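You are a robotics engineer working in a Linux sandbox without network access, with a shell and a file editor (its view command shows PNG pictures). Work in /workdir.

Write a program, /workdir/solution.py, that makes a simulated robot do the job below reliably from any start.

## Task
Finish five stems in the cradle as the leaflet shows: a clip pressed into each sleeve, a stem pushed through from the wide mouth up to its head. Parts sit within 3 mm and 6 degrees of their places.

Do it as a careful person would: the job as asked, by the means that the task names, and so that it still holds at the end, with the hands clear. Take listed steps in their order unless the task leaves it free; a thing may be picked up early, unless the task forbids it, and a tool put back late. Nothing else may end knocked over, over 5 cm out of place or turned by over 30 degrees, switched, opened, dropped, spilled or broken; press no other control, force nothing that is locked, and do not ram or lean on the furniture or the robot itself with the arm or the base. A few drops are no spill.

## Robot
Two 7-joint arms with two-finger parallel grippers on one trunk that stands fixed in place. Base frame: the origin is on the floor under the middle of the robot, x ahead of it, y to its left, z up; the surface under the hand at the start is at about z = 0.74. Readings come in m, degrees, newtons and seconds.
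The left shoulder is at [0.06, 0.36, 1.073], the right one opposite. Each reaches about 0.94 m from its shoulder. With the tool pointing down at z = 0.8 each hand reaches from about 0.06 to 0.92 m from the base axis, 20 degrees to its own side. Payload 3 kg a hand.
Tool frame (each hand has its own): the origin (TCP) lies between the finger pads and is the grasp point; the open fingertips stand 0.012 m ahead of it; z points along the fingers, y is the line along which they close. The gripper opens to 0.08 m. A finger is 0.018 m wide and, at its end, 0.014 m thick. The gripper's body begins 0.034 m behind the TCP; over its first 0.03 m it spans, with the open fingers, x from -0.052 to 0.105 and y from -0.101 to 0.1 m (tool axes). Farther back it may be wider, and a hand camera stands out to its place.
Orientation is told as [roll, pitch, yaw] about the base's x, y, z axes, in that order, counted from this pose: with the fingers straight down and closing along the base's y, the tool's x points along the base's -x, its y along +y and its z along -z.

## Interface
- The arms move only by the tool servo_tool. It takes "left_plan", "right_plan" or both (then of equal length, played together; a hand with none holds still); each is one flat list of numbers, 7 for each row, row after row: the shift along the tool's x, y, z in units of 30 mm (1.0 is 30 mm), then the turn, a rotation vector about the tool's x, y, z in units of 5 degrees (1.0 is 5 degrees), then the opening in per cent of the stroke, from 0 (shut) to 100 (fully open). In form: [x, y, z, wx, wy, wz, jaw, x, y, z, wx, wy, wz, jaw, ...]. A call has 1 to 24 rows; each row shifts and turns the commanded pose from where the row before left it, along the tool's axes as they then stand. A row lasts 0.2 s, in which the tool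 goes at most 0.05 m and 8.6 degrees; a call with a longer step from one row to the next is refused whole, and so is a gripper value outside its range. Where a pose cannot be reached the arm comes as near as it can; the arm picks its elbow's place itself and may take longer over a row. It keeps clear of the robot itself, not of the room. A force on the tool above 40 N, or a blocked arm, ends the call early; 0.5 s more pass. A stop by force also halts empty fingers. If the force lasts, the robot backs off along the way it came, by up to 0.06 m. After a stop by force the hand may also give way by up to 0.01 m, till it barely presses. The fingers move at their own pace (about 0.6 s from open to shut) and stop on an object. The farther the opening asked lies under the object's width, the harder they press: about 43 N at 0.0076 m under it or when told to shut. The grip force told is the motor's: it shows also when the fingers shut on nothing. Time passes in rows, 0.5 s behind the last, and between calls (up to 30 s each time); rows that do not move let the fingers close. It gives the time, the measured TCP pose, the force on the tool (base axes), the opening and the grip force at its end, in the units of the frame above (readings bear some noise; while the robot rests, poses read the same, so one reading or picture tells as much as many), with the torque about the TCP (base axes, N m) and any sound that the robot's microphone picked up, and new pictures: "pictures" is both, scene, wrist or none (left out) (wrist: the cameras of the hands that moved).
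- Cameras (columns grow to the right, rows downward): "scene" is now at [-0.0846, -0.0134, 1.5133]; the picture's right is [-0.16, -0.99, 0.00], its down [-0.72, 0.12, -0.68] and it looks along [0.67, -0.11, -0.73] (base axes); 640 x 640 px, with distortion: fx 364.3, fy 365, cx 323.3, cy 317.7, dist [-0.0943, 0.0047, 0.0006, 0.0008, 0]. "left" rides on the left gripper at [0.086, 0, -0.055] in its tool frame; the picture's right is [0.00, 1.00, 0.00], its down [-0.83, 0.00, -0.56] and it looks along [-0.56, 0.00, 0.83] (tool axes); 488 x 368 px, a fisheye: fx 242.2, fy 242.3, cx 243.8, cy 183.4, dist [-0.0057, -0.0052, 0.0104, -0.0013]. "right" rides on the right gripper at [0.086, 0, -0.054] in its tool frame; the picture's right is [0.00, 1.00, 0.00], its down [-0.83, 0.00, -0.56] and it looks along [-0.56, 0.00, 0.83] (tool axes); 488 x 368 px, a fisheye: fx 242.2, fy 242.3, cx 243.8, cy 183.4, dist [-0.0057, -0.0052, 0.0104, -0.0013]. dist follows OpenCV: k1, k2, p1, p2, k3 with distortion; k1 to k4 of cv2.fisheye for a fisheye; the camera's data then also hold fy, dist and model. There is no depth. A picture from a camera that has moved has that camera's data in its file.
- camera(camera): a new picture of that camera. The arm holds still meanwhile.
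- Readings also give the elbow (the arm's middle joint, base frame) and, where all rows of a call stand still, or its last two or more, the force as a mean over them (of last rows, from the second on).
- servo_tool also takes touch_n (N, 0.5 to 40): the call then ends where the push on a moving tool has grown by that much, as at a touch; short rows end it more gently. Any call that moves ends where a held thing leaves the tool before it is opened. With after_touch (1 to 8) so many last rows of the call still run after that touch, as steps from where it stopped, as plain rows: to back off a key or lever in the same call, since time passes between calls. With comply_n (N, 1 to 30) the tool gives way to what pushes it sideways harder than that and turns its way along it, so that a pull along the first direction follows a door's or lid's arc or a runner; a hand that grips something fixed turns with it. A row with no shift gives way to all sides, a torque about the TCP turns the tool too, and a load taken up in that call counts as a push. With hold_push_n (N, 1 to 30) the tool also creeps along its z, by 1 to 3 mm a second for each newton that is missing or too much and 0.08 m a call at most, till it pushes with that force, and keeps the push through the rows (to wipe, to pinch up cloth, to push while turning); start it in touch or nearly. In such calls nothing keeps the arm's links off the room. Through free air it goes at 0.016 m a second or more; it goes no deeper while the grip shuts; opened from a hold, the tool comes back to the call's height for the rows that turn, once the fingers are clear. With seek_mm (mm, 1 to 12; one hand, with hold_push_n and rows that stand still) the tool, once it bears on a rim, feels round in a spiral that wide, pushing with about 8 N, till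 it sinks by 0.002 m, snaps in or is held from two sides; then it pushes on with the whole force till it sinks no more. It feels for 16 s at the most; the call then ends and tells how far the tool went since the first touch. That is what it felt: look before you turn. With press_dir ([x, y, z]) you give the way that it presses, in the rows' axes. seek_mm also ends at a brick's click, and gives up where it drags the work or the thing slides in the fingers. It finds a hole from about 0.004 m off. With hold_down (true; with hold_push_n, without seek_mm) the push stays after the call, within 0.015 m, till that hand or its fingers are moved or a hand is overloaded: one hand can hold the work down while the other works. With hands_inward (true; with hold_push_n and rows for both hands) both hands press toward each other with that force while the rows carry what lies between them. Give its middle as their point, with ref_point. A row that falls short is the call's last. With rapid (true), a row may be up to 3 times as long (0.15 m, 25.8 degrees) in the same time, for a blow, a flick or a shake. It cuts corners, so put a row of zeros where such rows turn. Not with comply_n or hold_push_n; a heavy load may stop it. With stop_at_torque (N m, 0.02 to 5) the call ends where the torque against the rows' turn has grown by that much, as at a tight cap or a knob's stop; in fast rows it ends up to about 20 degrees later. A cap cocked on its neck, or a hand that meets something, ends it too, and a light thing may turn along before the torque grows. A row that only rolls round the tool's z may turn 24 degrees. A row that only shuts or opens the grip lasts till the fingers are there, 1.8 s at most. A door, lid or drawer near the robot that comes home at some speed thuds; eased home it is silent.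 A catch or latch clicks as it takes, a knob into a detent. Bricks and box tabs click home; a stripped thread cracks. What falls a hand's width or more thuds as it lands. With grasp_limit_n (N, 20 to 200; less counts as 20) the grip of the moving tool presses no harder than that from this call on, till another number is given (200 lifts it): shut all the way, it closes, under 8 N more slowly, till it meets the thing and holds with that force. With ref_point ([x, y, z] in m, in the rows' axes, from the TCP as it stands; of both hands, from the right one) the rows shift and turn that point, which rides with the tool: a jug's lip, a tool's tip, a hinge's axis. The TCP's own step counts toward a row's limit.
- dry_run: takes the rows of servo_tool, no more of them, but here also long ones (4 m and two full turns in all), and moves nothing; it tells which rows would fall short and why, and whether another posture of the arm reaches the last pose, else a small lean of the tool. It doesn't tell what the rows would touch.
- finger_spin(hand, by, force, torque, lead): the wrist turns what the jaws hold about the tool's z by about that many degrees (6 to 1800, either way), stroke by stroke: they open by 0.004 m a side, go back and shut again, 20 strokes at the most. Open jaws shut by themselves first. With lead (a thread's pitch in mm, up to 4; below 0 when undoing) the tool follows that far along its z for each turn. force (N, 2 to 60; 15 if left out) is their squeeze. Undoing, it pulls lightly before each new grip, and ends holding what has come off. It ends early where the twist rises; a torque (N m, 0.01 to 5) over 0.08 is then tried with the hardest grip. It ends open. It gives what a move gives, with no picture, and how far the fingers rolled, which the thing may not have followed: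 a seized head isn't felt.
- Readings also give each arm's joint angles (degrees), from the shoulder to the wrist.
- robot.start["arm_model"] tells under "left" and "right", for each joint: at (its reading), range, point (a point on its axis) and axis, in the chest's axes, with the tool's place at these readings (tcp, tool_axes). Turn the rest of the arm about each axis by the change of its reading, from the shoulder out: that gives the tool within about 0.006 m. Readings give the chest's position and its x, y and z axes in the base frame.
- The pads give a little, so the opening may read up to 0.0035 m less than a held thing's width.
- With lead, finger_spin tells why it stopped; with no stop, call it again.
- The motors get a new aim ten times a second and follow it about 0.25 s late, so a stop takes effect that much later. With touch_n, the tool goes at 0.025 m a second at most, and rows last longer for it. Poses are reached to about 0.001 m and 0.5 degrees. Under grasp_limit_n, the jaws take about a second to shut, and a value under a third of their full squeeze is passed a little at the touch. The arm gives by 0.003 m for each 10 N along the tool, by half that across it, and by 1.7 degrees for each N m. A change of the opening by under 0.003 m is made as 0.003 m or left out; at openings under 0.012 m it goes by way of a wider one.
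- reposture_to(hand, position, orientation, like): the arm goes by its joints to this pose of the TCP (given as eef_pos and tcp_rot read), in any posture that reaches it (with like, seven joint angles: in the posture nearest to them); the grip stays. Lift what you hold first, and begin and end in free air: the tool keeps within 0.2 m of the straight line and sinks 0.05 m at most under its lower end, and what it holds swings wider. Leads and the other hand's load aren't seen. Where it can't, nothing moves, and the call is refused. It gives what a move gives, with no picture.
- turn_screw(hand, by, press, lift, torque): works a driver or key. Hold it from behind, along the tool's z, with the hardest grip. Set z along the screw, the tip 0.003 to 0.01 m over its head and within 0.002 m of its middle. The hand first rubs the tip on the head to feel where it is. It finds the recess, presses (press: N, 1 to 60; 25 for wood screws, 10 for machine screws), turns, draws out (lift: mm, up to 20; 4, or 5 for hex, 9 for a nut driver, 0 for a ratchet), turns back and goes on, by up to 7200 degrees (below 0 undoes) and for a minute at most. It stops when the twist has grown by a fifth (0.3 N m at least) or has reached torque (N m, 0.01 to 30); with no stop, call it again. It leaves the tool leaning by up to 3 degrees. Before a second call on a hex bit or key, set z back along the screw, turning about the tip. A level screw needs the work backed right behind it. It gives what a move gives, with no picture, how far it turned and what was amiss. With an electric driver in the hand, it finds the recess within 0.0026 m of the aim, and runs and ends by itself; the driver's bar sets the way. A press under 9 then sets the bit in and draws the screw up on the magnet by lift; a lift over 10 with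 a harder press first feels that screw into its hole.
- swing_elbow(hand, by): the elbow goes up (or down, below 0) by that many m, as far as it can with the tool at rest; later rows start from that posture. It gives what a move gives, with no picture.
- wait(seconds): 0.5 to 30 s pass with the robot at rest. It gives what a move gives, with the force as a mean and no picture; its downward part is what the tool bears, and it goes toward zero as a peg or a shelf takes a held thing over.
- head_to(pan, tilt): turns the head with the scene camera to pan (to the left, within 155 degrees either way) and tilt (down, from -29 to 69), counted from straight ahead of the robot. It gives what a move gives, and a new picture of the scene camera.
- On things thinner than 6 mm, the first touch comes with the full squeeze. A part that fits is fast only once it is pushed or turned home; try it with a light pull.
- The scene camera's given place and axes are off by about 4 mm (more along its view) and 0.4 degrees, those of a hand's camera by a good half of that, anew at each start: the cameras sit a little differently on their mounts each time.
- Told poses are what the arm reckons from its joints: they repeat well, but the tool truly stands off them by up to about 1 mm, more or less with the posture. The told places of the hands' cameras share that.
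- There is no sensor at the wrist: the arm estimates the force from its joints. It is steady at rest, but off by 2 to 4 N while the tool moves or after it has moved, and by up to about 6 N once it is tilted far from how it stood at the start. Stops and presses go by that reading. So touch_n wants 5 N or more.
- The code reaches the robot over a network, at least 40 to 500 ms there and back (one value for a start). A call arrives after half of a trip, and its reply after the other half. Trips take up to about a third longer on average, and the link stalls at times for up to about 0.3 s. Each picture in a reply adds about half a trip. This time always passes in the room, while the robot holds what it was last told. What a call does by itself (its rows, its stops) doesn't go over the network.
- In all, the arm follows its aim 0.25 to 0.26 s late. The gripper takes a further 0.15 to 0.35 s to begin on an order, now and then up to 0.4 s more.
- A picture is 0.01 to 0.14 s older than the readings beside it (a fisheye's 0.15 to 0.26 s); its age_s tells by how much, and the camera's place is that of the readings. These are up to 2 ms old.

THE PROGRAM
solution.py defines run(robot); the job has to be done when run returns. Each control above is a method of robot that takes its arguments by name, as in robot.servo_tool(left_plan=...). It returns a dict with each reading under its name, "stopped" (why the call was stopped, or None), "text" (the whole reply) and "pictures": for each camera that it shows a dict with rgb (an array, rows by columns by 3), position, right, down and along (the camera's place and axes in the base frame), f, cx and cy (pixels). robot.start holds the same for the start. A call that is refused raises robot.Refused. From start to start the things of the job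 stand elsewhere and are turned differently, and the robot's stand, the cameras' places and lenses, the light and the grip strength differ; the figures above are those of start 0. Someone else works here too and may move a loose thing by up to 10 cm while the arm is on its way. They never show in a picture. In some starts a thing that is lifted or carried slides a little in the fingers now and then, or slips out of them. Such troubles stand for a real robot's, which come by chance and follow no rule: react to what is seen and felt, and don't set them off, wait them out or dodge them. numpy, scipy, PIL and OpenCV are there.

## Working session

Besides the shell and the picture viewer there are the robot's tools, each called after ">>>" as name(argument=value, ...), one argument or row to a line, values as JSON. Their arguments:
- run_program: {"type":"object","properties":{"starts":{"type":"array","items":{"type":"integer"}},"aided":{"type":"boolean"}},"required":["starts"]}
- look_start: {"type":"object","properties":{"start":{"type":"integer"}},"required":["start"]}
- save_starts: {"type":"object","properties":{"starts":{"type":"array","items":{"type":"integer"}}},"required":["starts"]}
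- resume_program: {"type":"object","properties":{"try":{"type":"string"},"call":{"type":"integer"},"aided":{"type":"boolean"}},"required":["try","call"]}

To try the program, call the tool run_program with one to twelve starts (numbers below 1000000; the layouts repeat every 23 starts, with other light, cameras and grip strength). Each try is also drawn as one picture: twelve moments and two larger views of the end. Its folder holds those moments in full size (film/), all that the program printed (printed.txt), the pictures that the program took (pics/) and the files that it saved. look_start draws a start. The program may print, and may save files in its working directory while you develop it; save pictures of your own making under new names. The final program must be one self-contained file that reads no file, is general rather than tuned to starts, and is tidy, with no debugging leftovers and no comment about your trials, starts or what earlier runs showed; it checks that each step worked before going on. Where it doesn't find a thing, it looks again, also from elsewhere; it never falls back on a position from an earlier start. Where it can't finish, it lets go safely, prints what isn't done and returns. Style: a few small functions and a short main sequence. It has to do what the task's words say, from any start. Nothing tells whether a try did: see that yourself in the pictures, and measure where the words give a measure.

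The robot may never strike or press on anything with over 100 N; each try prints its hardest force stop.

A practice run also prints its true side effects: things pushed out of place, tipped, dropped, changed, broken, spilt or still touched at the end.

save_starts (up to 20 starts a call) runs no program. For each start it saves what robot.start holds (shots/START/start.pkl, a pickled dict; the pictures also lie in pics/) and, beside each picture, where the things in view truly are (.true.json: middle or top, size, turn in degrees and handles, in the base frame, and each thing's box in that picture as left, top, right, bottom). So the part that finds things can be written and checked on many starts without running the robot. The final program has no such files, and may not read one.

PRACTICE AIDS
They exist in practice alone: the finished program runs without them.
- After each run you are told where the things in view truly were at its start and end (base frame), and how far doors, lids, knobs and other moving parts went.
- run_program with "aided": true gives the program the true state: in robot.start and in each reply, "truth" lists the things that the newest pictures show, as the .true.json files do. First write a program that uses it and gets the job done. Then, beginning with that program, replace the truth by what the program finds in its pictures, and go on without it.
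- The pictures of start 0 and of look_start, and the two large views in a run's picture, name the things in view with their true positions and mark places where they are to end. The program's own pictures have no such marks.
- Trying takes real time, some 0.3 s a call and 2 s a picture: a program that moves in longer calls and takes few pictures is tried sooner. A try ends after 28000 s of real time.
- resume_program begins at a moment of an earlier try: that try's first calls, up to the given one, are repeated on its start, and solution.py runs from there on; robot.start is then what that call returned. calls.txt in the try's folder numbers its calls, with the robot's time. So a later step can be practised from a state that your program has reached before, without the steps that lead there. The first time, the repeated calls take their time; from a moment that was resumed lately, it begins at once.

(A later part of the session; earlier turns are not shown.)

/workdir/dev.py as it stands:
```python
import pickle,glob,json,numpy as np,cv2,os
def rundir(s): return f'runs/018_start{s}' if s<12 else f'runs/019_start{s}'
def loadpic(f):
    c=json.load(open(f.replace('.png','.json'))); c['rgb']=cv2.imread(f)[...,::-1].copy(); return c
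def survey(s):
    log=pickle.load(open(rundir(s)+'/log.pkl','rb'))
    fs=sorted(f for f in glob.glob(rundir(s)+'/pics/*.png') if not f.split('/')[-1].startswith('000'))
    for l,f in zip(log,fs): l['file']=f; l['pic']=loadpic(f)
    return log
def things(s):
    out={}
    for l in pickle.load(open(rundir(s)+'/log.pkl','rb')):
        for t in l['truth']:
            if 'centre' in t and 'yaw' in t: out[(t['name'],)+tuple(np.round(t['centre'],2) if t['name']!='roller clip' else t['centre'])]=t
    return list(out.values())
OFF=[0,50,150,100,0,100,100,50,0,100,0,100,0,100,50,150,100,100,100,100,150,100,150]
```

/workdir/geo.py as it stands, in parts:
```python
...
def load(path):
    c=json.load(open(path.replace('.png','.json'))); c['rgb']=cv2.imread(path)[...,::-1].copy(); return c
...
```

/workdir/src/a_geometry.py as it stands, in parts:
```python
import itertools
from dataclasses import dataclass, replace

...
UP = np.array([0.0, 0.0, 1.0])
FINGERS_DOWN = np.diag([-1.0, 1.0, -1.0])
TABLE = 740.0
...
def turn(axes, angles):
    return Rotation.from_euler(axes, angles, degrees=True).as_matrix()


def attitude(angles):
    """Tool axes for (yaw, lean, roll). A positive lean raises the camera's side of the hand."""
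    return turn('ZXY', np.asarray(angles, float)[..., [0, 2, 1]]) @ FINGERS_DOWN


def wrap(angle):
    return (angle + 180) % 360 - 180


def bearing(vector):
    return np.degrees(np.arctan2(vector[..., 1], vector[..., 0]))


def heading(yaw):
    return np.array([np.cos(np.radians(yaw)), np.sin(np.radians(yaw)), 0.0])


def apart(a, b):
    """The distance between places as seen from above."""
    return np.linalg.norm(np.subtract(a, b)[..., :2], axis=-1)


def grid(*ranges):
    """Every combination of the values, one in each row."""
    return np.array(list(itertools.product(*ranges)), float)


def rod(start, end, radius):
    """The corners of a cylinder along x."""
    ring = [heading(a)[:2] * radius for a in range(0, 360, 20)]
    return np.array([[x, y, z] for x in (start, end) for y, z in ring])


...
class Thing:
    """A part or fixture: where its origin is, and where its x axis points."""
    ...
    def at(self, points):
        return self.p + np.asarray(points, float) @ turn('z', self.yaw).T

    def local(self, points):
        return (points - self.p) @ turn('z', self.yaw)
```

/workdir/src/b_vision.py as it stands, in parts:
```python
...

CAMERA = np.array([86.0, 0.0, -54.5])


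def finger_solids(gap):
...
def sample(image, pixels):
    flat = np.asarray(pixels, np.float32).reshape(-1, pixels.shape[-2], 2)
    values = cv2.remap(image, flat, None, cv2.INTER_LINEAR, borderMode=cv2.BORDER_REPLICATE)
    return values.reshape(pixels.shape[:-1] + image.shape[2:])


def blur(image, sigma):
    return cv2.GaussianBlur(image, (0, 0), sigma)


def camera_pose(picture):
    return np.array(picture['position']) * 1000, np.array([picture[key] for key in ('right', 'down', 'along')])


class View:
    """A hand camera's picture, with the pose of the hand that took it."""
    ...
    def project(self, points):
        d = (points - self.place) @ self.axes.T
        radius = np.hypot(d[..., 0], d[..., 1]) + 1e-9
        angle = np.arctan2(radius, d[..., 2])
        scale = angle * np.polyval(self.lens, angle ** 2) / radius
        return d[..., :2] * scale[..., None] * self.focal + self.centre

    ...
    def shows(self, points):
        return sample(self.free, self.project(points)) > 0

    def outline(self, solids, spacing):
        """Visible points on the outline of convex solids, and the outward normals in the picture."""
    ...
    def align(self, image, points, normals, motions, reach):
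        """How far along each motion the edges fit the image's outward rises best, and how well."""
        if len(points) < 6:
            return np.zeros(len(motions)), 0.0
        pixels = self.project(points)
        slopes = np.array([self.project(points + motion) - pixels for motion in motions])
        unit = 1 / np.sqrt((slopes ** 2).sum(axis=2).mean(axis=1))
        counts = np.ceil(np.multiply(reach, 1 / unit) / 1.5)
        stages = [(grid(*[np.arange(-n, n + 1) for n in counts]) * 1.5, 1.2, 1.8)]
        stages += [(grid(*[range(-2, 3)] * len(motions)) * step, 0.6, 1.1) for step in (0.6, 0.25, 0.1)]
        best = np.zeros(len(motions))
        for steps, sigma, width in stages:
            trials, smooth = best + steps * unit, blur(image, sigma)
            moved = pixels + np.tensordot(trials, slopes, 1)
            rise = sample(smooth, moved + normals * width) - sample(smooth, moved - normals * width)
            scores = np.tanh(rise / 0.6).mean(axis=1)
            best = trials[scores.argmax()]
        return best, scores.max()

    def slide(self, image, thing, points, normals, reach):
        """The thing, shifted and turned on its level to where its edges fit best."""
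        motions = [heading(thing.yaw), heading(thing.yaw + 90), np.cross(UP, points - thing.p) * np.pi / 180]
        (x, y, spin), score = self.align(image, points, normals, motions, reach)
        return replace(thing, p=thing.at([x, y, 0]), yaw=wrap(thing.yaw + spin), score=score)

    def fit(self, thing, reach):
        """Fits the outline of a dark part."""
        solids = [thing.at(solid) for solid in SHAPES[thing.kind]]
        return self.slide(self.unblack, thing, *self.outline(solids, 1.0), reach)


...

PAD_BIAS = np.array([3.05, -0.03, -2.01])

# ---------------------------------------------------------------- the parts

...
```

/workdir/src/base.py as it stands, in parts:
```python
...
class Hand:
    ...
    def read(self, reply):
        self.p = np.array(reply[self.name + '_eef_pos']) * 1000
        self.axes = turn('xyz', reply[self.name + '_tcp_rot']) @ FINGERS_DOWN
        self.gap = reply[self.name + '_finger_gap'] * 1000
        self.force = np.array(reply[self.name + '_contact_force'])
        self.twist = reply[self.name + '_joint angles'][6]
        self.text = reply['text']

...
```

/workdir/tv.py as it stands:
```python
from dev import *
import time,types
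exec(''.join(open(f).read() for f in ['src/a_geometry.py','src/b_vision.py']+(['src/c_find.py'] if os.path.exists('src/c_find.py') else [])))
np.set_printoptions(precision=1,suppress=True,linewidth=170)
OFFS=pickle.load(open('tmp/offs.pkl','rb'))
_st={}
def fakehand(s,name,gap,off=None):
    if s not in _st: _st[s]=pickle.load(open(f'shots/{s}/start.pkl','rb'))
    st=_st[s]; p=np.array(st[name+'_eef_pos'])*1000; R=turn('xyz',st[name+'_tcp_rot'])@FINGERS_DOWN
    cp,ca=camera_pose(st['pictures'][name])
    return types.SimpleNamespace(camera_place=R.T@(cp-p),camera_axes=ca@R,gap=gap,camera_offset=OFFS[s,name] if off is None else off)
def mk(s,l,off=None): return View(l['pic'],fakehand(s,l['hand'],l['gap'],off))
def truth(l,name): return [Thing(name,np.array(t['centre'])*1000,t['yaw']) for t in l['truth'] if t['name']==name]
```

View /workdir/tmp/a.png

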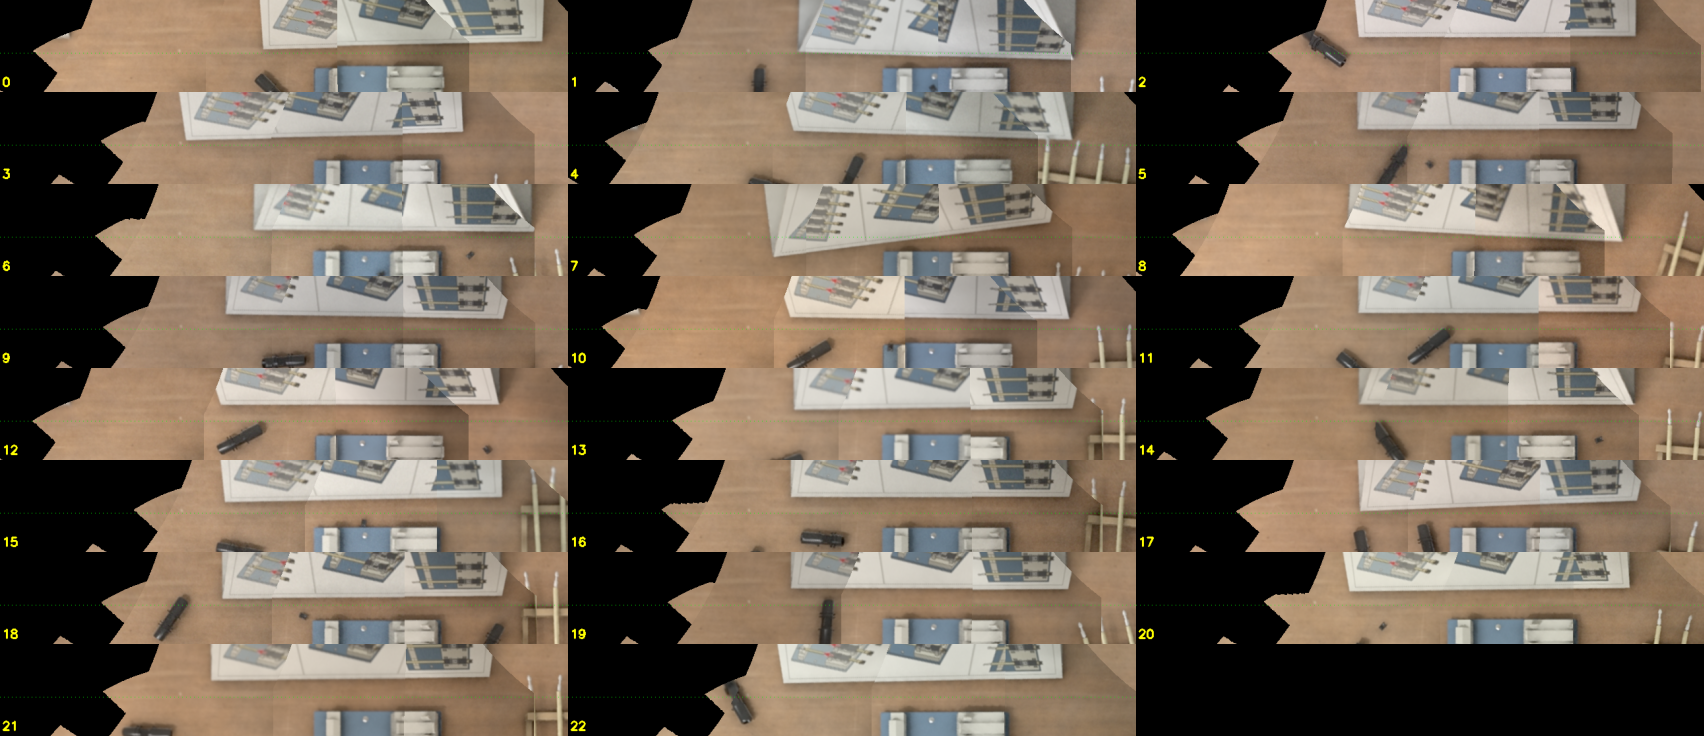

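```bash
cd /workdir && cat > src/c_find.py <<'E'


# ---------------------------------------------------------------- finding things

def level(xs, ys, z):
    return np.stack(np.broadcast_arrays(xs[:, None], ys[None, :], z), axis=-1).astype(float)


def from_above(view, image, places):
    """The image's values at these places, and which of them the camera sees steeply enough."""
    pixels = view.project(places)
    steep = apart(places, view.place) < 1.3 * (view.place[2] - places[..., 2])
    return sample(image, pixels), (sample(view.free, pixels) > 0) & steep


def around(view, z):
    return level(*[np.arange(middle - 240, middle + 240, 2.0) for middle in view.place[:2]], z)


def shifted(image, by):
    return cv2.warpAffine(image, np.float32([[1, 0, -by[1]], [0, 1, -by[0]]]), image.shape[::-1],
                          borderMode=cv2.BORDER_REPLICATE)


def peaks(strength, valid, spacing, least):
    found = np.argwhere((strength == maximum_filter(strength, spacing)) & (strength > least) & valid)
    return sorted(map(tuple, found), key=lambda cell: -strength[cell])


def dark_lines(image, length, flank, step):
    """For each cell: how much darker than both its flanks a line through it is, and its direction."""
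    yaws, answers = np.arange(0, 180, step), []
    for yaw in yaws:
        kernel = np.zeros((length + 1, length + 1), np.uint8)
        ends = [(8 * length * (1 + side * heading(yaw)[1::-1])).astype(int).tolist() for side in (1, -1)]
        cv2.line(kernel, *ends, 255, 1, cv2.LINE_AA, 4)
        line = cv2.filter2D(image, -1, kernel / kernel.sum())
        answers.append(np.minimum(*[shifted(line, heading(yaw + side) * flank) for side in (90, -90)]) - line)
    return np.max(answers, axis=0), yaws[np.argmax(answers, axis=0)]


def dark_spots(image, radius):
    """For each cell: how much darker it is than most of a ring round it."""
    ring = np.sort([shifted(image, heading(yaw) * radius) for yaw in np.arange(0, 360, 22.5)], axis=0)
    return ring[2] - image


def share_of_views(views, warmth):
    """The cells of the table's map that most views show to be cooler in colour than this."""
    cool, seen = 0, 0
    for view in views:
        image, valid = from_above(view, view.warmth, level(MAP_X, MAP_Y, TABLE + 4))
        cool, seen = cool + (valid & (image < warmth)), seen + valid
    return cv2.morphologyEx(np.uint8(cool > 0.4 * seen), cv2.MORPH_CLOSE, np.ones((7, 7)))


def spot_cradle(views):
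    """The cradle's rough place, from the broad blue strip between its seats and its rest bar."""
    blue = cv2.morphologyEx(share_of_views(views, -0.2), cv2.MORPH_OPEN, np.ones((25, 25)))
    for contour in cv2.findContours(blue, cv2.RETR_EXTERNAL, cv2.CHAIN_APPROX_NONE)[0]:
        (column, row), sides, angle = cv2.minAreaRect(contour)
        if 200 < max(sides) < 260 and 48 < min(sides) < 120:
            strip = Thing('cradle', np.array([MAP_X[0] + row, MAP_Y[0] + column, TABLE]), (45 - angle) % 90 - 45)
            return replace(strip, p=strip.at([0, -np.mean(STRIP), 0]))
    return None


def fit_cradle(view, cradle):
    """Fits the edges of the blue strip; the camera has to be above the strip."""
    for reach in ([10, 12, 3], [2, 2, 1]):
        strip = cradle.at(grid((-116, 116), STRIP, [8]))
        cradle = view.slide(view.warmth, cradle, *view.outline([strip], 3.0), reach)
    return cradle


def fit_stem(view, stem, reach):
    """Fits the shaft for the line, and the head for the place along it."""
    dim = -view.colour[..., 1]
    stem = view.slide(dim, stem, *view.outline([stem.at(solid) for solid in SHAPES['stem']], 3.0), [0, 5, 3])
    head = view.outline([stem.at(solid) for solid in SHAPES['stem'][:2]], 1.0)
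    (along,), score = view.align(dim, *head, [heading(stem.yaw)], [reach])
    return replace(stem, p=stem.at([along, 0, 0]), score=min(stem.score, score))


def find_stems(view):
    """The stems that lie on the table or on their rest; a stem's origin is the back of its head."""
    places = around(view, TABLE + 15)
    dim, valid = from_above(view, blur(-view.colour[..., 1], 1.0), places)
    yellow = np.abs(from_above(view, blur(view.warmth, 1.0), places)[0] - 0.45) < 0.28
    strength, yaws = dark_lines(np.where(valid, dim, np.median(dim)), 70, 4, 2.5)
    stems = []
    for cell in peaks(strength, valid & yellow, 9, 0.3):
        if not any(covers(stem, places[cell]) for stem in stems):
            ways = [Thing('stem', places[cell] - 105 * heading(yaw), yaw) for yaw in yaws[cell] + np.array([0, 180])]
            stem = fit_stem(view, max((fit_stem(view, way, 50) for way in ways), key=score_of), 4)
            stems += [stem] * bool(stem.score > 0.4)
    return stems


def find_bar(view):
    """The white bar that may lie among the parts."""
    places = around(view, TABLE + 4)
    image, valid = from_above(view, view.warmth, places)
    strength, yaws = dark_lines(blur(image, 3.0), 80, 13, 6)
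    bars = [view.fit(Thing('bar', places[cell] * [1, 1, 0] + TABLE * UP, yaws[cell]), [14, 6, 4], view.warmth)
            for cell in peaks(strength, valid & (np.abs(image - 0.1) < 0.3), 31, 0.25)]
    return [bar for bar in bars if bar.score > 0.3 and view.shows(bar.at(grid((-80, 80), [0], [0]))).all()]


def covers(part, p):
    corners = np.vstack(SHAPES[part.kind])[:, :2]
    return ((corners.min(axis=0) - 5 < part.local(p)[:2]) & (part.local(p)[:2] < corners.max(axis=0) + 5)).all()


def score_of(thing):
    return thing.score


def cell_of(points):
    return (np.clip(points[..., 0] - MAP_X[0] + 0.5, 0, len(MAP_X) - 1).astype(int),
            np.clip(points[..., 1] - MAP_Y[0] + 0.5, 0, len(MAP_Y) - 1).astype(int))


def paint(heights, corners):
    """Raises a height map to the top of a convex solid."""
    hull = cv2.convexHull(np.int32(cell_of(corners)[::-1]).T.copy())
    mask = cv2.fillConvexPoly(np.zeros(heights.shape, np.uint8), hull, 1)
    heights[mask > 0] = np.maximum(heights[mask > 0], corners[:, 2].max())


class Bench:
    """What is known of the table: the cradle, the leaflet behind it and the loose things."""

    def __init__(self, cradle, views):
        self.cradle, self.things, self.seated = cradle, [], []
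        self.fixed = np.full((len(MAP_X), len(MAP_Y)), TABLE, np.float32)
        for xs, ys, top in CRADLE_BLOCKS:
            paint(self.fixed, cradle.at(grid(xs, ys, [top])))
        self.in_the_way = maximum_filter(np.where(self.fixed > TABLE + 8, self.fixed + 10, 0), 3)
        pale = share_of_views(views, 0.36) * (maximum_filter(self.fixed, 15) == TABLE)
        pale[MAP_X < cradle.p[0] + 90] = 0
        behind = np.maximum.accumulate(cv2.morphologyEx(pale, cv2.MORPH_OPEN, np.ones((31, 61))), axis=0)
        behind[MAP_X > cradle.p[0] + 200] = 1
        self.leaflet = np.float32(TABLE + 1.75 * np.cumsum(maximum_filter(behind, (9, 21)), axis=0))

    def floor(self, points):
        return self.fixed[cell_of(points)]

    def open_to(self, view, points):
        """Which points are on the table, and not hidden by the cradle or what is seated in it."""
        rays = [points + (view.place - points) * rise / (view.place[2] - points[..., 2:]) for rise in (0, 10, 20, 30)]
        x, y = np.moveaxis(self.cradle.local(points)[..., :2], -1, 0)
        return (np.all([self.in_the_way[cell_of(ray)] < ray[..., 2] for ray in rays], axis=0)
                & (self.leaflet[cell_of(points)] == TABLE) & (x > -247) & (y > -420) & (y < 480))

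    def resting(self, view, kind, p, yaw):
        """The part that is seen in the direction of p, lying on the table or on the cradle's plate."""
        z = min(self.floor(p), TABLE + 8) - SHAPES[kind][0][:, 2].min()
        return Thing(kind, view.place + (p - view.place) * (view.place[2] - z) / (view.place[2] - p[2]), yaw)

    def dark_parts(self, view):
        """The sleeves and clips that a picture from above shows."""
        places = around(view, TABLE + 5)
        image, valid = from_above(view, blur(view.unblack, 1.0), places)
        tint = 1.5 * np.maximum(np.abs(from_above(view, blur(view.warmth, 1.0), places)[0] - 0.1) - 0.2, 0)
        valid = minimum_filter(valid, 5) & self.open_to(view, places)
        found = []
        strength, yaws = dark_lines(blur(image, 1.5), 30, 9, 10)
        for cell in peaks(strength - tint, valid, 15, 0.7):
            rough = view.fit(self.resting(view, 'sleeve', places[cell], yaws[cell]), [14, 5, 10])
            sleeve = max((view.fit(replace(rough, yaw=rough.yaw + flip), [3, 2, 4]) for flip in (0, 180)), key=score_of)
            if sleeve.score > 0.45 and not any(covers(other, sleeve.p) for other in found):
                found.append(sleeve)
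        strength = dark_spots(blur(image, 0.7), 5.5) - tint
        for cell in peaks(strength, valid, 7, 0.55):
            clip = replace(self.resting(view, 'clip', places[cell], 0), score=strength[cell] / 2.5)
            if not any(covers(other, clip.p) for other in found + self.loose('sleeve')):
                found.append(clip)
        return found

    def loose(self, kind):
        return [thing for thing in self.things if thing.kind.startswith(kind)]

    def note(self, sightings):
        """Each sighting takes the place of what was thought to lie there."""
        for new in sightings:
            middle = new.at(np.vstack(SHAPES[new.kind]).mean(axis=0))
            self.things = [old for old in self.things if old.kind[:4] != new.kind[:4] or not covers(old, middle)] + [new]

    def heights(self, without=None):
        """The height of everything that a hand could run into."""
        heights = np.maximum(self.fixed, self.leaflet)
        for thing in self.things + self.seated:
            for solid in SHAPES[thing.kind] * (thing is not without):
                paint(heights, thing.at(solid))
        return heights
E
python3 - <<'E'
s=open('/workdir/src/b_vision.py').read()
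s=s.replace('''    def fit(self, thing, reach):
        """Fits the outline of a dark part."""
        solids = [thing.at(solid) for solid in SHAPES[thing.kind]]
        return self.slide(self.unblack, thing, *self.outline(solids, 1.0), reach)''','''    def fit(self, thing, reach, image=None):
        """Fits the outline of a thing that is lower in the image than its ground: by default, blacker."""
        solids = [thing.at(solid) for solid in SHAPES[thing.kind]]
        return self.slide(self.unblack if image is None else image, thing, *self.outline(solids, 1.0), reach)''')
s=s[:s.index('PAD_BIAS = ')].rstrip()+'\n'
s=s.replace('''CAMERA = np.array([86.0, 0.0, -54.5])

''','''PAD_BIAS = np.array([3.05, -0.03, -2.01])

''')
s=s.replace('''        counts = np.ceil(np.multiply(reach, 1 / unit) / 1.5)
''','''        counts = np.ceil(np.multiply(reach, 1 / unit) / 1.5)
        unit *= counts > 0
''')
open('/workdir/src/b_vision.py','w').write(s)
s=open('/workdir/src/a_geometry.py').read()
s+='''

# ---------------------------------------------------------------- the parts and the cradle

SHAPES = {
    'sleeve': [rod(-34, -8, 8), rod(-8, 34, 7.4), grid((-5.5, 9.5), (-5.5, 5.5), (0, 8.5))]
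              + [grid((x - 0.9, x + 0.9), (-11.5, 11.5), (-1.5, 0.5)) for x in (-8.4, 10.6, 15.2)],
    'clip': [grid((-5.8, 5.8), (-3.8, 3.8), (-2.5, 2.5))],
    'clip on its side': [grid((-5.8, 5.8), (-2.5, 2.5), (-3.8, 3.8))],
    'clip on end': [grid((-3.8, 3.8), (-2.5, 2.5), (-5.8, 5.8))],
    'stem': [grid((0, 15), (-5.75, 5.75), (-4, 4)), rod(15, 26, 4), rod(26, 203, 3.25)],
    'bar': [grid((-90, 90), (-18, 18), (0, 4)), grid((-90, 90), (-5, 5), (0, 12))],
}
STRIP = (38.0, 112.5)
CRADLE_BLOCKS = [((-116, 116), (-41, 149), 8), ((-113, 113), (-38, 38), 30), ((-113, 113), (112.5, 132), 27),
                 ((-107, 107), (-33, -22), 38), ((-107, 107), (22, 33), 38)]
MAP_X, MAP_Y = np.arange(400, 1060), np.arange(-660, 700)
'''
open('/workdir/src/a_geometry.py','w').write(s)
E
cat > t5.py <<'E'
from tv import *
tiles=[]; E=[]
for s in range(23):
    t0=time.time(); L=[l for l in survey(s) if l['tag']=='survey']; V=[mk(s,l) for l in L]; c=spot_cradle(V)
    if c is None or apart(c.p,[770,-67+OFF[s],0])>5: print(s,'cradle',c)
    B=Bench(Thing('cradle',np.array([770,-67+OFF[s],740.]),0),V)
    for v in V:
        B.note(B.dark_parts(v)+find_bar(v))
        if v.place[1]<0: B.note(find_stems(v))
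    T=[Thing('s',np.array(t['centre'])*1000-101.5*heading(t['yaw']),t['yaw']) for t in things(s) if t['name']=='bare stem']
    for f in B.loose('stem'):
        t=min(T,key=lambda t:apart(t.p,f.p)); e=[*t.local(f.p)[:2],wrap(f.yaw-t.yaw),f.score]; E.append(e)
        if max(map(abs,e))>5: print(s,'stem',np.round(e,2))
    if len(B.loose('stem'))!=5 or len(B.loose('bar'))!=1: print(s,len(B.loose('stem')),[(b.p,round(b.score,2)) for b in B.loose('bar')])
    H=B.heights(); pickle.dump((B.leaflet.astype(np.uint16),[(t.kind,t.p,t.yaw) for t in B.things if t.kind in('bar',)]),open(f'tmp/clutter{s}.pkl','wb'))
    im=cv2.applyColorMap(np.clip((H-740)*6,0,255).astype(np.uint8),cv2.COLORMAP_TURBO)[110:590,200:1180][::-1,::-1]
    im=cv2.resize(im,None,fx=.4,fy=.4,interpolation=cv2.INTER_AREA); cv2.putText(im,str(s),(3,40),0,.6,(255,255,255)); tiles.append(im)
print(time.time()-t0, np.median(E,0),np.std(E,0),np.min(E,0))
tiles.append(tiles[0]*0)
cv2.imwrite('tmp/a.png',np.vstack([np.hstack(tiles[i:i+4]) for i in range(0,24,4)]))
E
python3 t5.py
```

```text
0 stem [175.1   1.  -93.3   0.4]
0 stem [5.2 0.1 0.1 0.5]
0 stem [ 5.4 -1.   0.3  0.5]
0 6 [(array([596.4, -27.6, 740. ]), np.float32(0.41))]
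1 stem [53.1 -1.7  1.5  0.4]
4 stem [ 8.1 -0.9  0.5  0.5]
4 stem [10.3 -0.3  0.5  0.5]
5 stem [56.4 -1.4  1.5  0.5]
5 stem [56.1 -1.6  1.8  0.5]
5 stem [103.1  -0.8 178.4   0.4]
5 stem [56.2  1.7 -0.6  0.4]
5 stem [-8.   1.2 -0.1  0.4]
5 6 [(array([595.6,  83.3, 740. ]), np.float32(0.4))]
6 stem [142.3   2.7  -0.6   0.4]
6 stem [10.9 -0.6 -0.   0.5]
6 stem [ 9.4 -0.6  0.3  0.5]
6 6 [(array([594.6,  84.6, 740. ]), np.float32(0.37))]
7 stem [-51.7 216.  -85.    0.4]
7 stem [52.  -0.3 -0.6  0.6]
7 6 [(array([595.9,  31.8, 740. ]), np.float32(0.47))]
9 stem [168.1  13.9  91.8   0.4]
9 stem [30.9  0.7  0.3  0.4]
10 4 [(array([594.8, -17.5, 740. ]), np.float32(0.49))]
11 stem [-95.7 296.9 -86.7   0.4]
11 stem [8.6 0.2 0.1 0.5]
11 6 [(array([595.4,  83.5, 740. ]), np.float32(0.43))]
12 stem [28.3 -0.1  0.7  0.4]
12 stem [53.8 -0.2  0.8  0.5]
12 stem [55.   1.2  0.3  0.4]
13 stem [ 9.3 -1.   0.2  0.5]
14 stem [10.8  1.2 -0.2  0.4]
15 stem [203.7  -1.4 179.5   0.5]
15 stem [10.9  1.7 -0.5  0.5]
16 stem [ 201.5   -0.9 -179.8    0.6]
17 stem [5.5 1.8 0.  0.4]
18 stem [ 197.9    1.3 -179.1    0.5]
21 stem [209.7  -1.4 179.6   0.4]
22 stem [ 6.9  0.7 -0.2  0.4]
4.749377250671387 [ 1.3 -0.1  0.1  0.5] [46.9 33.4 40.2  0.1] [ -95.7   -1.8 -179.8    0.4]
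```

View /workdir/tmp/a.png

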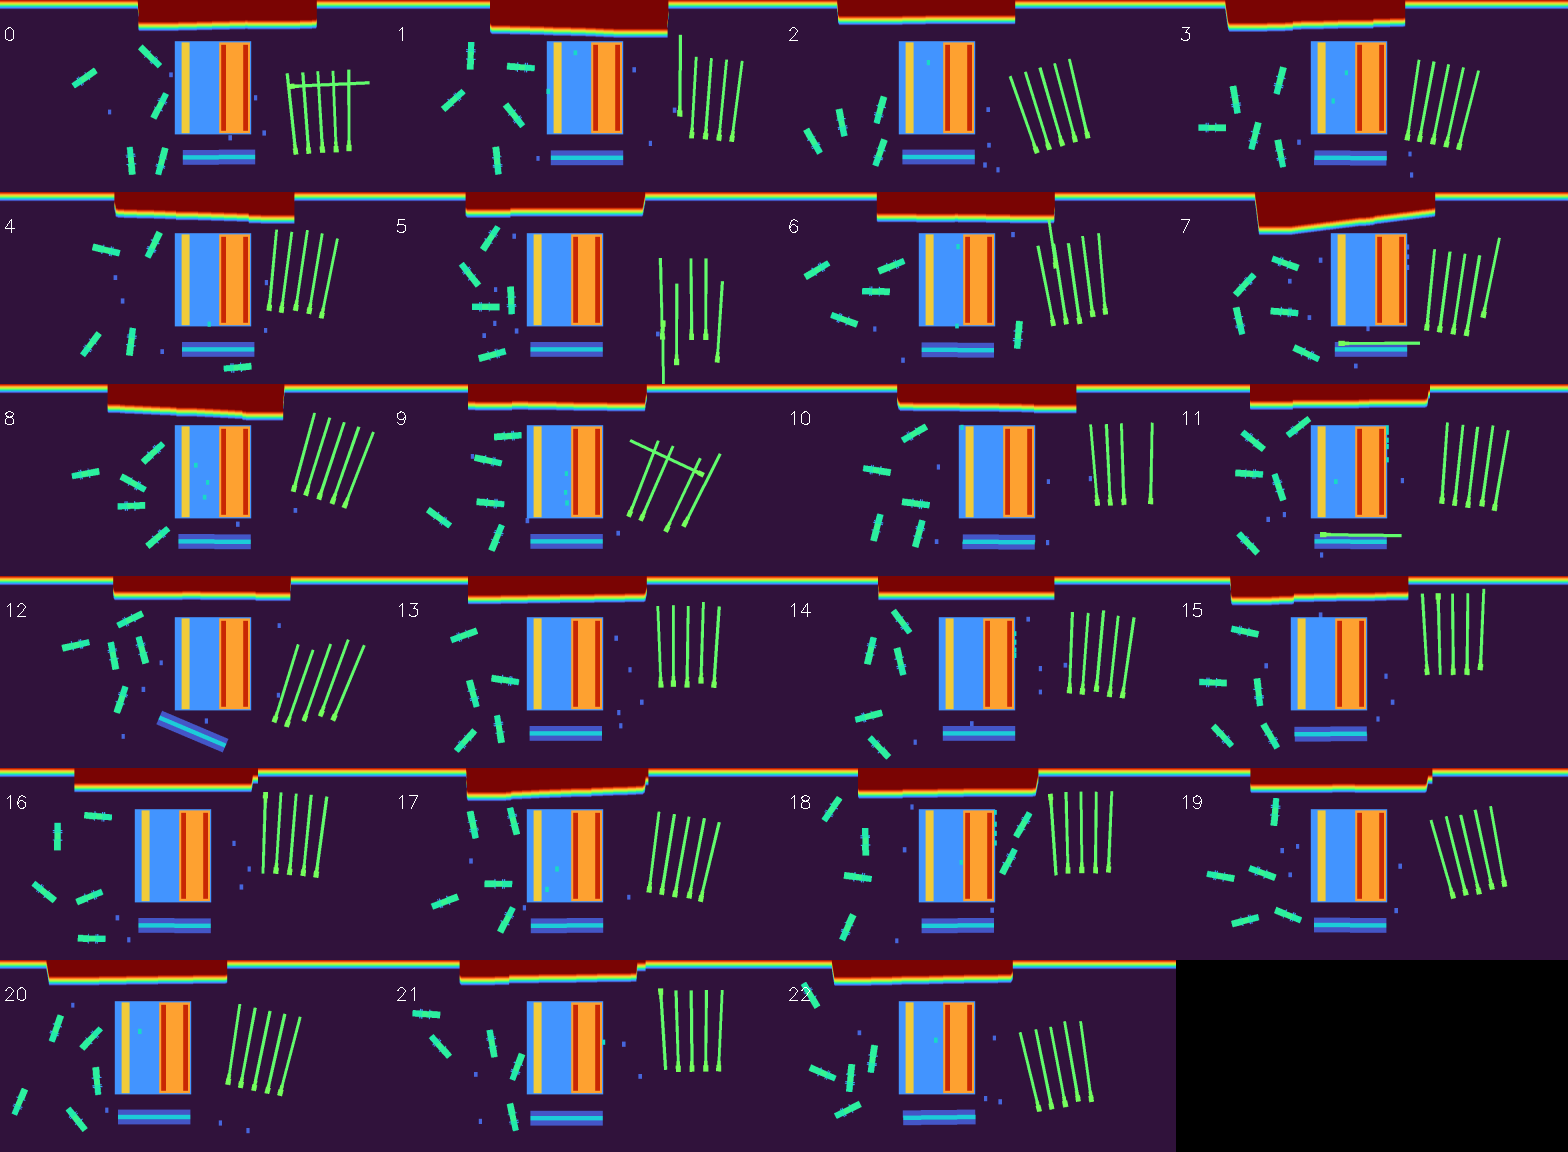

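```bash
cd /workdir && python3 - <<'E'
s=open('src/b_vision.py').read()
a=s.index('        pixels = self.project(points)\n        slopes'); b=s.index('    def slide(')
s=s[:a]+'''        motions = np.array([np.broadcast_to(motion, points.shape) for motion in motions])
        per_pixel = 1 / np.linalg.norm(self.project(points + motions) - self.project(points), axis=2).mean(axis=1)
        counts = np.ceil(np.divide(reach, 1.5 * per_pixel))
        stages = [(grid(*[np.arange(-n, n + 1) for n in counts]) * 1.5, 1.2, 1.8)]
        stages += [(grid(*[range(-2, 3) if n else [0] for n in counts]) * step, 0.6, 1.1) for step in (0.6, 0.25, 0.1)]
        best = np.zeros(len(motions))
        for steps, sigma, width in stages:
            trials, smooth = best + steps * per_pixel, blur(image, sigma)
            pixels = self.project(points + np.tensordot(trials, motions, 1))
            rise = sample(smooth, pixels + normals * width) - sample(smooth, pixels - normals * width)
            scores = np.tanh(rise / 0.6).mean(axis=1)
            best = trials[scores.argmax()]
        return best, scores.max()

'''+s[b:]
open('src/b_vision.py','w').write(s)
s=open('src/c_find.py').read()
a=s.index('def fit_stem('); b=s.index('def find_bar(')
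s=s[:a]+'''def fit_stem(view, stem, reach):
    """Fits a stem's outline; the head's edges are taken closer together, so that they count."""
    head, neck, shaft = [stem.at(solid) for solid in SHAPES['stem']]
    points, normals = view.outline([head, neck, shaft], 0.7)
    keep = (stem.local(points)[:, 0] < 27) | (np.arange(len(points)) % 6 == 0)
    return view.slide(-view.colour[..., 1], stem, points[keep], normals[keep], reach)


def find_stems(view):
    """The stems that lie on the table or on their rest; a stem's origin is the back of its head."""
    places = around(view, TABLE + 15)
    dim, valid = from_above(view, blur(-view.colour[..., 1], 1.0), places)
    yellow = np.abs(from_above(view, blur(view.warmth, 1.0), places)[0] - 0.42) < 0.28
    strength, yaws = dark_lines(np.where(valid, dim, np.median(dim)), 70, 4, 2.5)
    stems = []
    for cell in peaks(strength, valid & yellow, 9, 0.35):
        if not any(covers(stem, places[cell]) for stem in stems):
            line = view.fit(Thing('shaft', places[cell], yaws[cell]), [0, 3, 3], -view.colour[..., 1])
            ways = [Thing('stem', line.at([-105 * side, 0, 0]), line.yaw + 90 - 90 * side) for side in (1, -1)]
            stem = fit_stem(view, max((fit_stem(view, way, [70, 0, 0]) for way in ways), key=score_of), [3, 2, 1])
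            if stem.score > 0.4 and view.shows(stem.at(grid((-5, 20, 60), [0], [0]))).all():
                stems.append(stem)
    return stems


'''+s[b:]
s=s.replace("        for new in sightings:\n","        for new in sorted(sightings, key=score_of):\n")
open('src/c_find.py','w').write(s)
s=open('src/a_geometry.py').read()
s=s.replace("    'bar':","    'shaft': [rod(-60, 60, 3.25)],\n    'bar':")
open('src/a_geometry.py','w').write(s)
s=open('t5.py').read()
s=s.replace('''    for v in V:
        B.note(B.dark_parts(v)+find_bar(v))
        if v.place[1]<0: B.note(find_stems(v))
''','''    B.note([t for v in V for t in B.dark_parts(v)+find_bar(v)+(find_stems(v) if v.place[1]<0 else [])])
    T=[t for t in things(s) if t['name'] in('roller clip','bare sleeve')]; P=np.array([t['centre'] for t in T])*1000; D=B.loose('clip')+B.loose('sleeve')
    false=[(p.kind,p.p[:2].round(),round(float(p.score),2)) for p in D if apart(p.p,P).min()>8 and p.score>.3]
    miss=[(t['name'],q[:2]) for t,q in zip(T,P) if apart(q,np.array([p.p for p in D])).min()>8]
    if false or miss: print(s,'false',false,'miss',miss)
''')
open('t5.py','w').write(s)
E
time python3 t5.py
```

```text
0 stem [175.4   1.5 -93.6   0.4]
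0 stem [ 5.2 -0.   0.3  0.6]
0 6 [(array([596.3, -27. , 740. ]), np.float32(0.42))]
1 false [('clip', array([ 714., -187.]), 0.33)] miss []
1 stem [171.2   0.6 -94.4   0.4]
1 6 [(array([594.7,  32.4, 740. ]), np.float32(0.4))]
2 false [] miss [('bare sleeve', array([913., 423.]))]
4 false [] miss [('bare sleeve', array([801., 150.])), ('bare sleeve', array([786., 155.]))]
6 stem [170.9   1.5 -91.7   0.4]
6 6 [(array([594.4,  84.6, 740. ]), np.float32(0.37))]
7 stem [261.6 141.6 -78.    0.4]
7 stem [-51.9 216.3 -84.8   0.4]
7 7 [(array([595.9,  31.9, 740. ]), np.float32(0.47))]
8 false [('clip', array([623., 106.]), 0.53)] miss []
9 false [('clip', array([808., 318.]), 0.37)] miss []
9 stem [169.    1.5 -92.3   0.5]
9 6 [(array([596.4,  83.3, 740. ]), np.float32(0.43))]
10 4 [(array([594.8, -17.6, 740. ]), np.float32(0.49))]
11 false [('clip', array([612., 360.]), 0.3)] miss []
11 stem [237.8 155.3 -86.    0.4]
11 stem [-95.8 297.  -86.5   0.4]
11 7 [(array([595.4,  83.5, 740. ]), np.float32(0.43))]
12 false [('clip', array([823., 303.]), 0.55)] miss []
13 stem [221.8 170.9 -91.3   0.4]
13 6 [(array([595.4,  84.4, 740. ]), np.float32(0.37))]
14 false [('clip', array([ 766., -184.]), 0.33)] miss []
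14 stem [233.  187.6 -88.    0.4]
14 6 [(array([595.4,  32.1, 740. ]), np.float32(0.42))]
15 false [('clip', array([605., 306.]), 0.33)] miss []
16 false [('clip', array([868., 244.]), 0.33)] miss []
17 false [('clip', array([620., 227.]), 0.66)] miss []
18 false [('clip', array([611., 351.]), 0.58)] miss []
18 stem [-98.8 323.3 -92.8   0.4]
18 6 [(array([595.5,  84.8, 740. ]), np.float32(0.44))]
19 false [('clip', array([615., 317.]), 0.41)] miss []
19 stem [171.3   2.3 -94.4   0.4]
19 6 [(array([596. ,  83.8, 740. ]), np.float32(0.44))]
20 false [('clip', array([612., 349.]), 0.43)] miss []
21 false [('clip', array([752., 382.]), 0.34), ('clip', array([623., 219.]), 0.61)] miss [('roller clip', array([535., 230.]))]
21 stem [244.3 199.  -93.2   0.4]
21 stem [-87.2 162.4  86.    0.5]
21 7 [(array([594. ,  83.3, 740. ]), np.float32(0.39))]
22 false [('clip', array([880., 438.]), 0.34), ('clip', array([623., 335.]), 0.53)] miss []
5.442272663116455 [ 0.2 -0.3 -0.   0.7] [58.7 55.1 28.4  0.1] [-98.8  -2.5 -94.4   0.4]
real	2m10.937s
user	2m42.237s
sys	0m4.178s
```

```bash
cd /workdir && sed -i 's/if stem.score > 0.4 and/if stem.score > 0.52 and/' src/c_find.py && python3 - <<'E'
s=open('src/c_find.py').read()
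s=s.replace('''not covers(old, middle)] + [new]
''','''not covers(old, middle)] + [new]
        self.things = [thing for thing in self.things if thing.kind != 'clip'
                       or not any(covers(sleeve, thing.p) for sleeve in self.loose('sleeve'))]
''').replace("found + self.loose('sleeve')):","found):")
open('src/c_find.py','w').write(s)
E
cat > src/d_arms.py <<'E'


# ---------------------------------------------------------------- the arms

def hand_points(opening):
    """Points on the underside of the hand, and in the space that its fingers close through."""
    half = opening / 2
    fingers = [grid((-8.7, 0, 8.7), np.linspace(-half - outer, half + outer, 25), [z])
               for z, outer in ((12, 14), (4, 14), (-6, 15), (-13, 22), (-20, 28))]
    body = grid((-21, 0, 21), np.linspace(-100, 100, 29), [-33])
    rest = [grid((-52, -36), (-16, 0, 16), (-39, -77)), grid((74, 90, 107), (-20, -7, 7, 20), (-46, -79)),
            grid((-32, 32), np.linspace(-100, 100, 15), [-70]), grid((-50, 50), (-30, 0, 30), (-105, -200))]
    return np.vstack(fingers + [body] + rest)


class Hand:
    """One arm. Rows are relative, so the commanded pose (aim, angles) is kept here."""

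    def __init__(self, robot, name):
        self.robot, self.name = robot, name
        self.side = 1 if name == 'left' else -1
        self.shoulder = 1000 * np.add(robot.start['chest position'], robot.start['arm_model'][name]['point'][0])
        self.read(robot.start)
        self.sync()
        self.jaw = self.gap
        place, axes = camera_pose(robot.start['pictures'][name])
        self.camera_place, self.camera_axes = self.axes.T @ (place - self.p), axes @ self.axes
        self.camera_offset = np.zeros(3)

    def read(self, reply):
        self.p = np.array(reply[self.name + '_eef_pos']) * 1000
        self.axes = turn('xyz', reply[self.name + '_tcp_rot']) @ FINGERS_DOWN
        self.gap = reply[self.name + '_finger_gap'] * 1000
        self.twist = reply[self.name + '_joint angles'][6]
        self.text = reply['text']

    def measured_angles(self):
        yaw, roll, lean = Rotation.from_matrix(self.axes @ FINGERS_DOWN).as_euler('ZXY', degrees=True)
        rough = bearing(self.p - self.shoulder) + self.side * self.twist
        return np.array([rough + wrap(yaw - rough), lean, roll])

    def sync(self):
        self.aim, self.angles = self.p, self.measured_angles()

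    def reach(self, p, angles):
        """Whether the arm is long enough and its wrist turns far enough; and the yaw as the wrist counts it."""
        along = attitude(angles)[..., 2]
        to_wrist = p - 207 * along - self.shoulder
        span = np.hypot((to_wrist * along).sum(axis=-1), np.linalg.norm(np.cross(to_wrist, along), axis=-1) - 88)
        twist = wrap(self.side * (bearing(to_wrist) - np.asarray(angles)[..., 0]) - 45) + 45
        return (span > 330) & (span < 711) & (np.abs(twist - 45) < 140), bearing(to_wrist) - self.side * twist

    def rows(self, way, step, swing):
        """Servo rows through a list of (place, angles), from the commanded pose on."""
        rows, p, angles = [], self.aim, self.angles
        for goal, goal_angles in way:
            count = int(np.ceil(max(np.linalg.norm(goal - p) / step, np.linalg.norm(goal_angles - angles) / swing, 1)))
            for next_p, next_angles in zip(np.linspace(p, goal, count + 1)[1:], np.linspace(angles, goal_angles, count + 1)[1:]):
                axes = attitude(angles)
                spin = Rotation.from_matrix(axes.T @ attitude(next_angles)).as_rotvec(degrees=True)
                rows.append(np.r_[axes.T @ (next_p - p) / 30, spin / 5, np.clip(self.jaw / 0.8, 0, 100)])
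                p, angles = next_p, next_angles
        return rows

    def follow(self, way, jaw=None, step=45, swing=8, rest=0, **options):
        """Moves through the poses; False if the move was stopped."""
        self.jaw = self.jaw if jaw is None else jaw
        rows = self.rows(way + way[-1:] * rest, step, swing)
        for first in range(0, len(rows), 24):
            reply = self.robot.servo_tool(**{self.name + '_plan': np.ravel(rows[first:first + 24]).tolist()}, **options)
            self.read(reply)
            if reply['stopped'] or 'out of reach' in self.text:
                self.sync()
                return False
        self.aim, self.angles = way[-1]
        return True

    def go(self, p, angles=None, **options):
        return self.follow([(p, self.angles if angles is None else angles)], **options)

    def rise(self, by, **options):
        return self.go(self.aim + by * UP, **options)

    def grip(self, jaw, **options):
        return self.go(self.aim, jaw=jaw, **options)

    def settle(self, p, angles, within):
        """Corrects the aim till the hand is measured to stand over p."""
        self.go(self.aim + p - self.p, angles, rest=1)
        for _ in range(7):
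            if apart(p, self.p) < within:
                break
            self.go(self.aim + 0.6 * (p - self.p), rest=1)

    def look(self):
        return View(self.robot.camera(camera=self.name)['pictures'][self.name], self)
E
cat > src/e_plan.py <<'E'


# ---------------------------------------------------------------- planning grasps

@dataclass(eq=False)
class Grasp:
    """A hand's pose in a part's own frame. A square grasp holds the part by its ends."""
    tcp: np.ndarray
    angles: np.ndarray
    opening: float
    square: bool
    cost: float

    def on(self, part):
        return part.at(self.tcp), self.angles + [part.yaw, 0, 0]


def grasp_at(middle, depth, yaw, lean, opening, square, cost):
    """The grasp whose pads reach down to `middle` and lie `depth` deep on the part."""
    angles = np.array([yaw, lean, 0.0])
    corner = np.array([-8.7 * np.sign(lean), 0, 12])
    bias = np.sign(lean) * min(0.67 * depth / np.tan(np.radians(2 * abs(lean) + 1e-6)), 2 + depth / 2.2)
    return Grasp(middle + bias * heading(yaw) - attitude(angles) @ corner, angles, opening, square, cost)


def sleeve_grasps():
    leans = {25: 0, 35: 0.2, 15: 0.6, 0: 1.5, 45: 1, -15: 2}
    ends = [grasp_at(-3 * UP, 11, yaw, lean, 80, True, cost) for yaw in (90, -90) for lean, cost in leans.items()]
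    return ends + [grasp_at([x, 0, -4.5], 7, yaw, lean, 28, False, cost + 2)
                   for yaw in (0, 180) for x in (-21, 26) for lean, cost in leans.items()]


def clip_grasps(kind):
    """Besides the square grasps: askew ones, and ones in which a closing finger sweeps the clip along."""
    length, _, height = 2 * SHAPES[kind][0].max(axis=0)
    grasps = []
    for yaw, lean, aside, sweep in grid(range(-180, 180, 15), (0, 15, 25, 35, 45, -15), (0, -1, 1), (0, -16, 16, -28, 28)):
        if aside and lean:
            continue
        square = abs(yaw) == 90 and not sweep
        cost = 1.5 * (not square) + abs((yaw + 45) % 90 - 45) / 20 + abs(sweep) / 8 + abs(aside) / 2 + abs(lean - 20) / 40
        middle = 6 * aside * heading(yaw) + sweep * heading(yaw + 90) + (0.6 - height / 2) * UP
        grasps.append(grasp_at(middle, height - 0.6, yaw, lean, length + (7 if square else 11) + 2 * abs(sweep), square, cost))
    return grasps


GRASPS = {kind: clip_grasps(kind) if 'clip' in kind else sleeve_grasps() for kind in SHAPES if kind[:4] in ('clip', 'slee')}


class Room:
    """The free space above the table."""

    def __init__(self, heights):
        self.maps = [maximum_filter(heights, 2 * margin + 1) for margin in (2, 4, 7, 12)]

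    def leeway(self, points):
        """How many of the four ever wider margins round the points are free."""
        cells = cell_of(points)
        return sum((heights[cells] < points[:, 2]).all() for heights in self.maps)

    def rate(self, hand, p, angles, opening):
        """The leeway of the hand in this pose; 0 if the pose is blocked or out of reach."""
        if not hand.reach(p, angles)[0]:
            return 0
        return self.leeway(p + hand_points(opening) @ attitude(angles).T)
E
sed -i 's/^def hand_points/@lru_cache\ndef hand_points/' src/d_arms.py && sed -i 's/^from dataclasses import dataclass, replace/from dataclasses import dataclass, replace\nfrom functools import lru_cache/' src/a_geometry.py
cat > t7.py <<'E'
from tv import *
exec(open('src/d_arms.py').read()+open('src/e_plan.py').read())
for s in range(23):
    st=pickle.load(open(f'shots/{s}/start.pkl','rb')); H=[Hand(types.SimpleNamespace(start=st),n) for n in('left','right')]
    B=Bench(Thing('cradle',np.array([770,-67+OFF[s],740.]),0),[mk(s,survey(s)[0])]); lf,bar=pickle.load(open(f'tmp/clutter{s}.pkl','rb')); B.leaflet=lf.astype(np.float32)
    T=things(s); P=lambda t:np.array(t['centre'])*1000
    fixed=[Thing(*b) for b in bar]+[Thing('stem',P(t)-101.5*heading(t['yaw']),t['yaw']) for t in T if t['name']=='bare stem']
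    sl=[Thing('sleeve',P(t)*[1,1,0]+748*UP,t['yaw']) for t in T if t['name']=='bare sleeve']; cl=[Thing('clip',P(t)*[1,1,0]+(742.5 if P(t)[2]<748 else 750.5)*UP,t['yaw']) for t in T if t['name']=='roller clip']
    seats=[Thing('sleeve',B.cradle.at([45*k-90,0,35]),90) for k in range(5)]
    txt=f'{s:2d}'
    for parts,others,seated in ((sl,sl+cl,[]),(cl,cl,seats)):
        B.things=fixed+others; B.seated=seated; txt+=' |'
        for p in parts:
            R=Room(B.heights(p)); best=None
            for g in GRASPS[p.kind]:
                for h in H:
                    r=R.rate(h,*g.on(p),g.opening)
                    if r and (best is None or g.cost-r<best[0]): best=(g.cost-r,r,g,h)
            if best is None: txt+=f' NONE{p.p[:2]}'
            elif best[2].square and best[1]>1: txt+=' ok'
            else: g=best[2]; txt+=f' [{p.p[0]:.0f},{p.p[1]-OFF[s]:.0f} m{best[1]} y{g.angles[0]:.0f} l{g.angles[1]:.0f} o{g.opening:.0f}]'
    print(txt)
    if s in (0,1,3,2):
        for k,seat in enumerate(seats):
            print('    seat',k,[(h.name[0],int(g.angles[0]),int(g.angles[1])) for h in H for g in GRASPS['sleeve'] if g.square and g.angles[1]>10 and h.reach(*g.on(seat))[0]]) if k>2 else 0
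E
time python3 t7.py
```

```text
 0 | ok ok ok ok ok | ok ok [743,-121 m3 y165 l0 o23] [644,-55 m2 y-165 l0 o23] [805,90 m1 y-90 l0 o55]
    seat 3 [('l', 90, 35), ('l', 90, 45), ('r', 90, 25), ('r', 90, 35), ('r', 90, 15), ('r', 90, 45)]
    seat 4 [('r', 90, 25), ('r', 90, 35), ('r', 90, 45)]
 1 | ok ok [850,272 m4 y180 l25 o28] ok ok | ok ok [815,-137 m4 y-180 l0 o55] [856,11 m2 y-45 l25 o23] [761,79 m3 y135 l0 o23]
    seat 3 [('l', 90, 25), ('l', 90, 35), ('l', 90, 45), ('r', 90, 25), ('r', 90, 35), ('r', 90, 15), ('r', 90, 45)]
    seat 4 [('l', 90, 45), ('r', 90, 35), ('r', 90, 45)]
 2 | ok NONE[913. 423.] ok ok ok | ok ok ok ok [577,-133 m4 y0 l25 o23]
    seat 3 [('l', 90, 25), ('l', 90, 35), ('l', 90, 15), ('l', 90, 45), ('r', 90, 45)]
    seat 4 [('l', 90, 25), ('l', 90, 35), ('l', 90, 45)]
 3 | ok ok ok ok ok | ok [808,-6 m1 y90 l15 o19] ok ok ok
    seat 3 [('l', 90, 25), ('l', 90, 35), ('l', 90, 15), ('l', 90, 45), ('r', 90, 25), ('r', 90, 35), ('r', 90, 45)]
    seat 4 [('l', 90, 35), ('l', 90, 45)]
 4 | ok ok ok NONE[858. 134.] ok NONE[801. 150.] NONE[786. 155.] | ok ok ok ok ok
 5 | ok ok [703,183 m4 y0 l25 o28] ok ok | ok ok [881,114 m2 y165 l25 o23] ok ok
 6 | ok ok ok ok ok | [657,-14 m3 y-180 l0 o23] ok NONE[881. -51.] ok NONE[852.  86.]
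 7 | ok ok ok ok ok | ok ok ok ok [646,-10 m1 y-45 l0 o23]
 8 | ok ok ok ok ok | ok [786,29 m2 y-30 l-15 o23] [641,-75 m2 y-120 l0 o23] ok [743,2 m2 y-180 l0 o23]
 9 | ok ok ok ok NONE[859. 231.] | NONE[649. 181.] ok NONE[717.  86.] NONE[692.  84.] [767,-16 m2 y-15 l0 o23]
10 | ok ok ok ok ok | ok ok ok ok NONE[881.  75.]
11 | [766,236 m4 y0 l25 o28] ok ok ok ok | ok ok ok ok ok
12 | ok ok ok [804,164 m4 y180 l25 o28] ok | ok ok ok ok [865,-179 m4 y0 l-15 o23]
13 | ok [729,138 m4 y0 l25 o28] ok ok ok | ok NONE[833. -40.] ok ok ok
14 | ok ok ok ok [874,176 m4 y0 l25 o28] | ok ok [624,1 m3 y165 l25 o23] ok NONE[880. -92.]
15 | ok ok ok ok ok | ok ok ok ok NONE[893. 160.]
16 | ok ok ok ok ok | ok ok ok ok ok
17 | ok [856,115 m3 y180 l35 o28] ok ok ok | [686,31 m3 y30 l0 o23] [639,88 m3 y0 l15 o23] ok ok ok
18 | ok ok [888,297 m4 y180 l-15 o28] ok [848,-178 m4 y180 l25 o28] [757,-145 m4 y180 l15 o28] | ok [893,98 m1 y-45 l25 o55] ok ok NONE[752.  76.]
19 | ok ok ok [878,172 m4 y180 l25 o28] ok | ok ok ok ok ok
20 | ok ok ok ok ok | ok ok ok ok [612,101 m4 y-180 l15 o23]
21 | ok ok ok ok ok | ok ok ok ok ok
22 | ok ok ok [902,301 m4 y180 l25 o28] ok | ok ok ok ok [789,-10 m4 y-135 l0 o23]
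real	0m31.945s
user	0m31.458s
sys	0m0.763s
```

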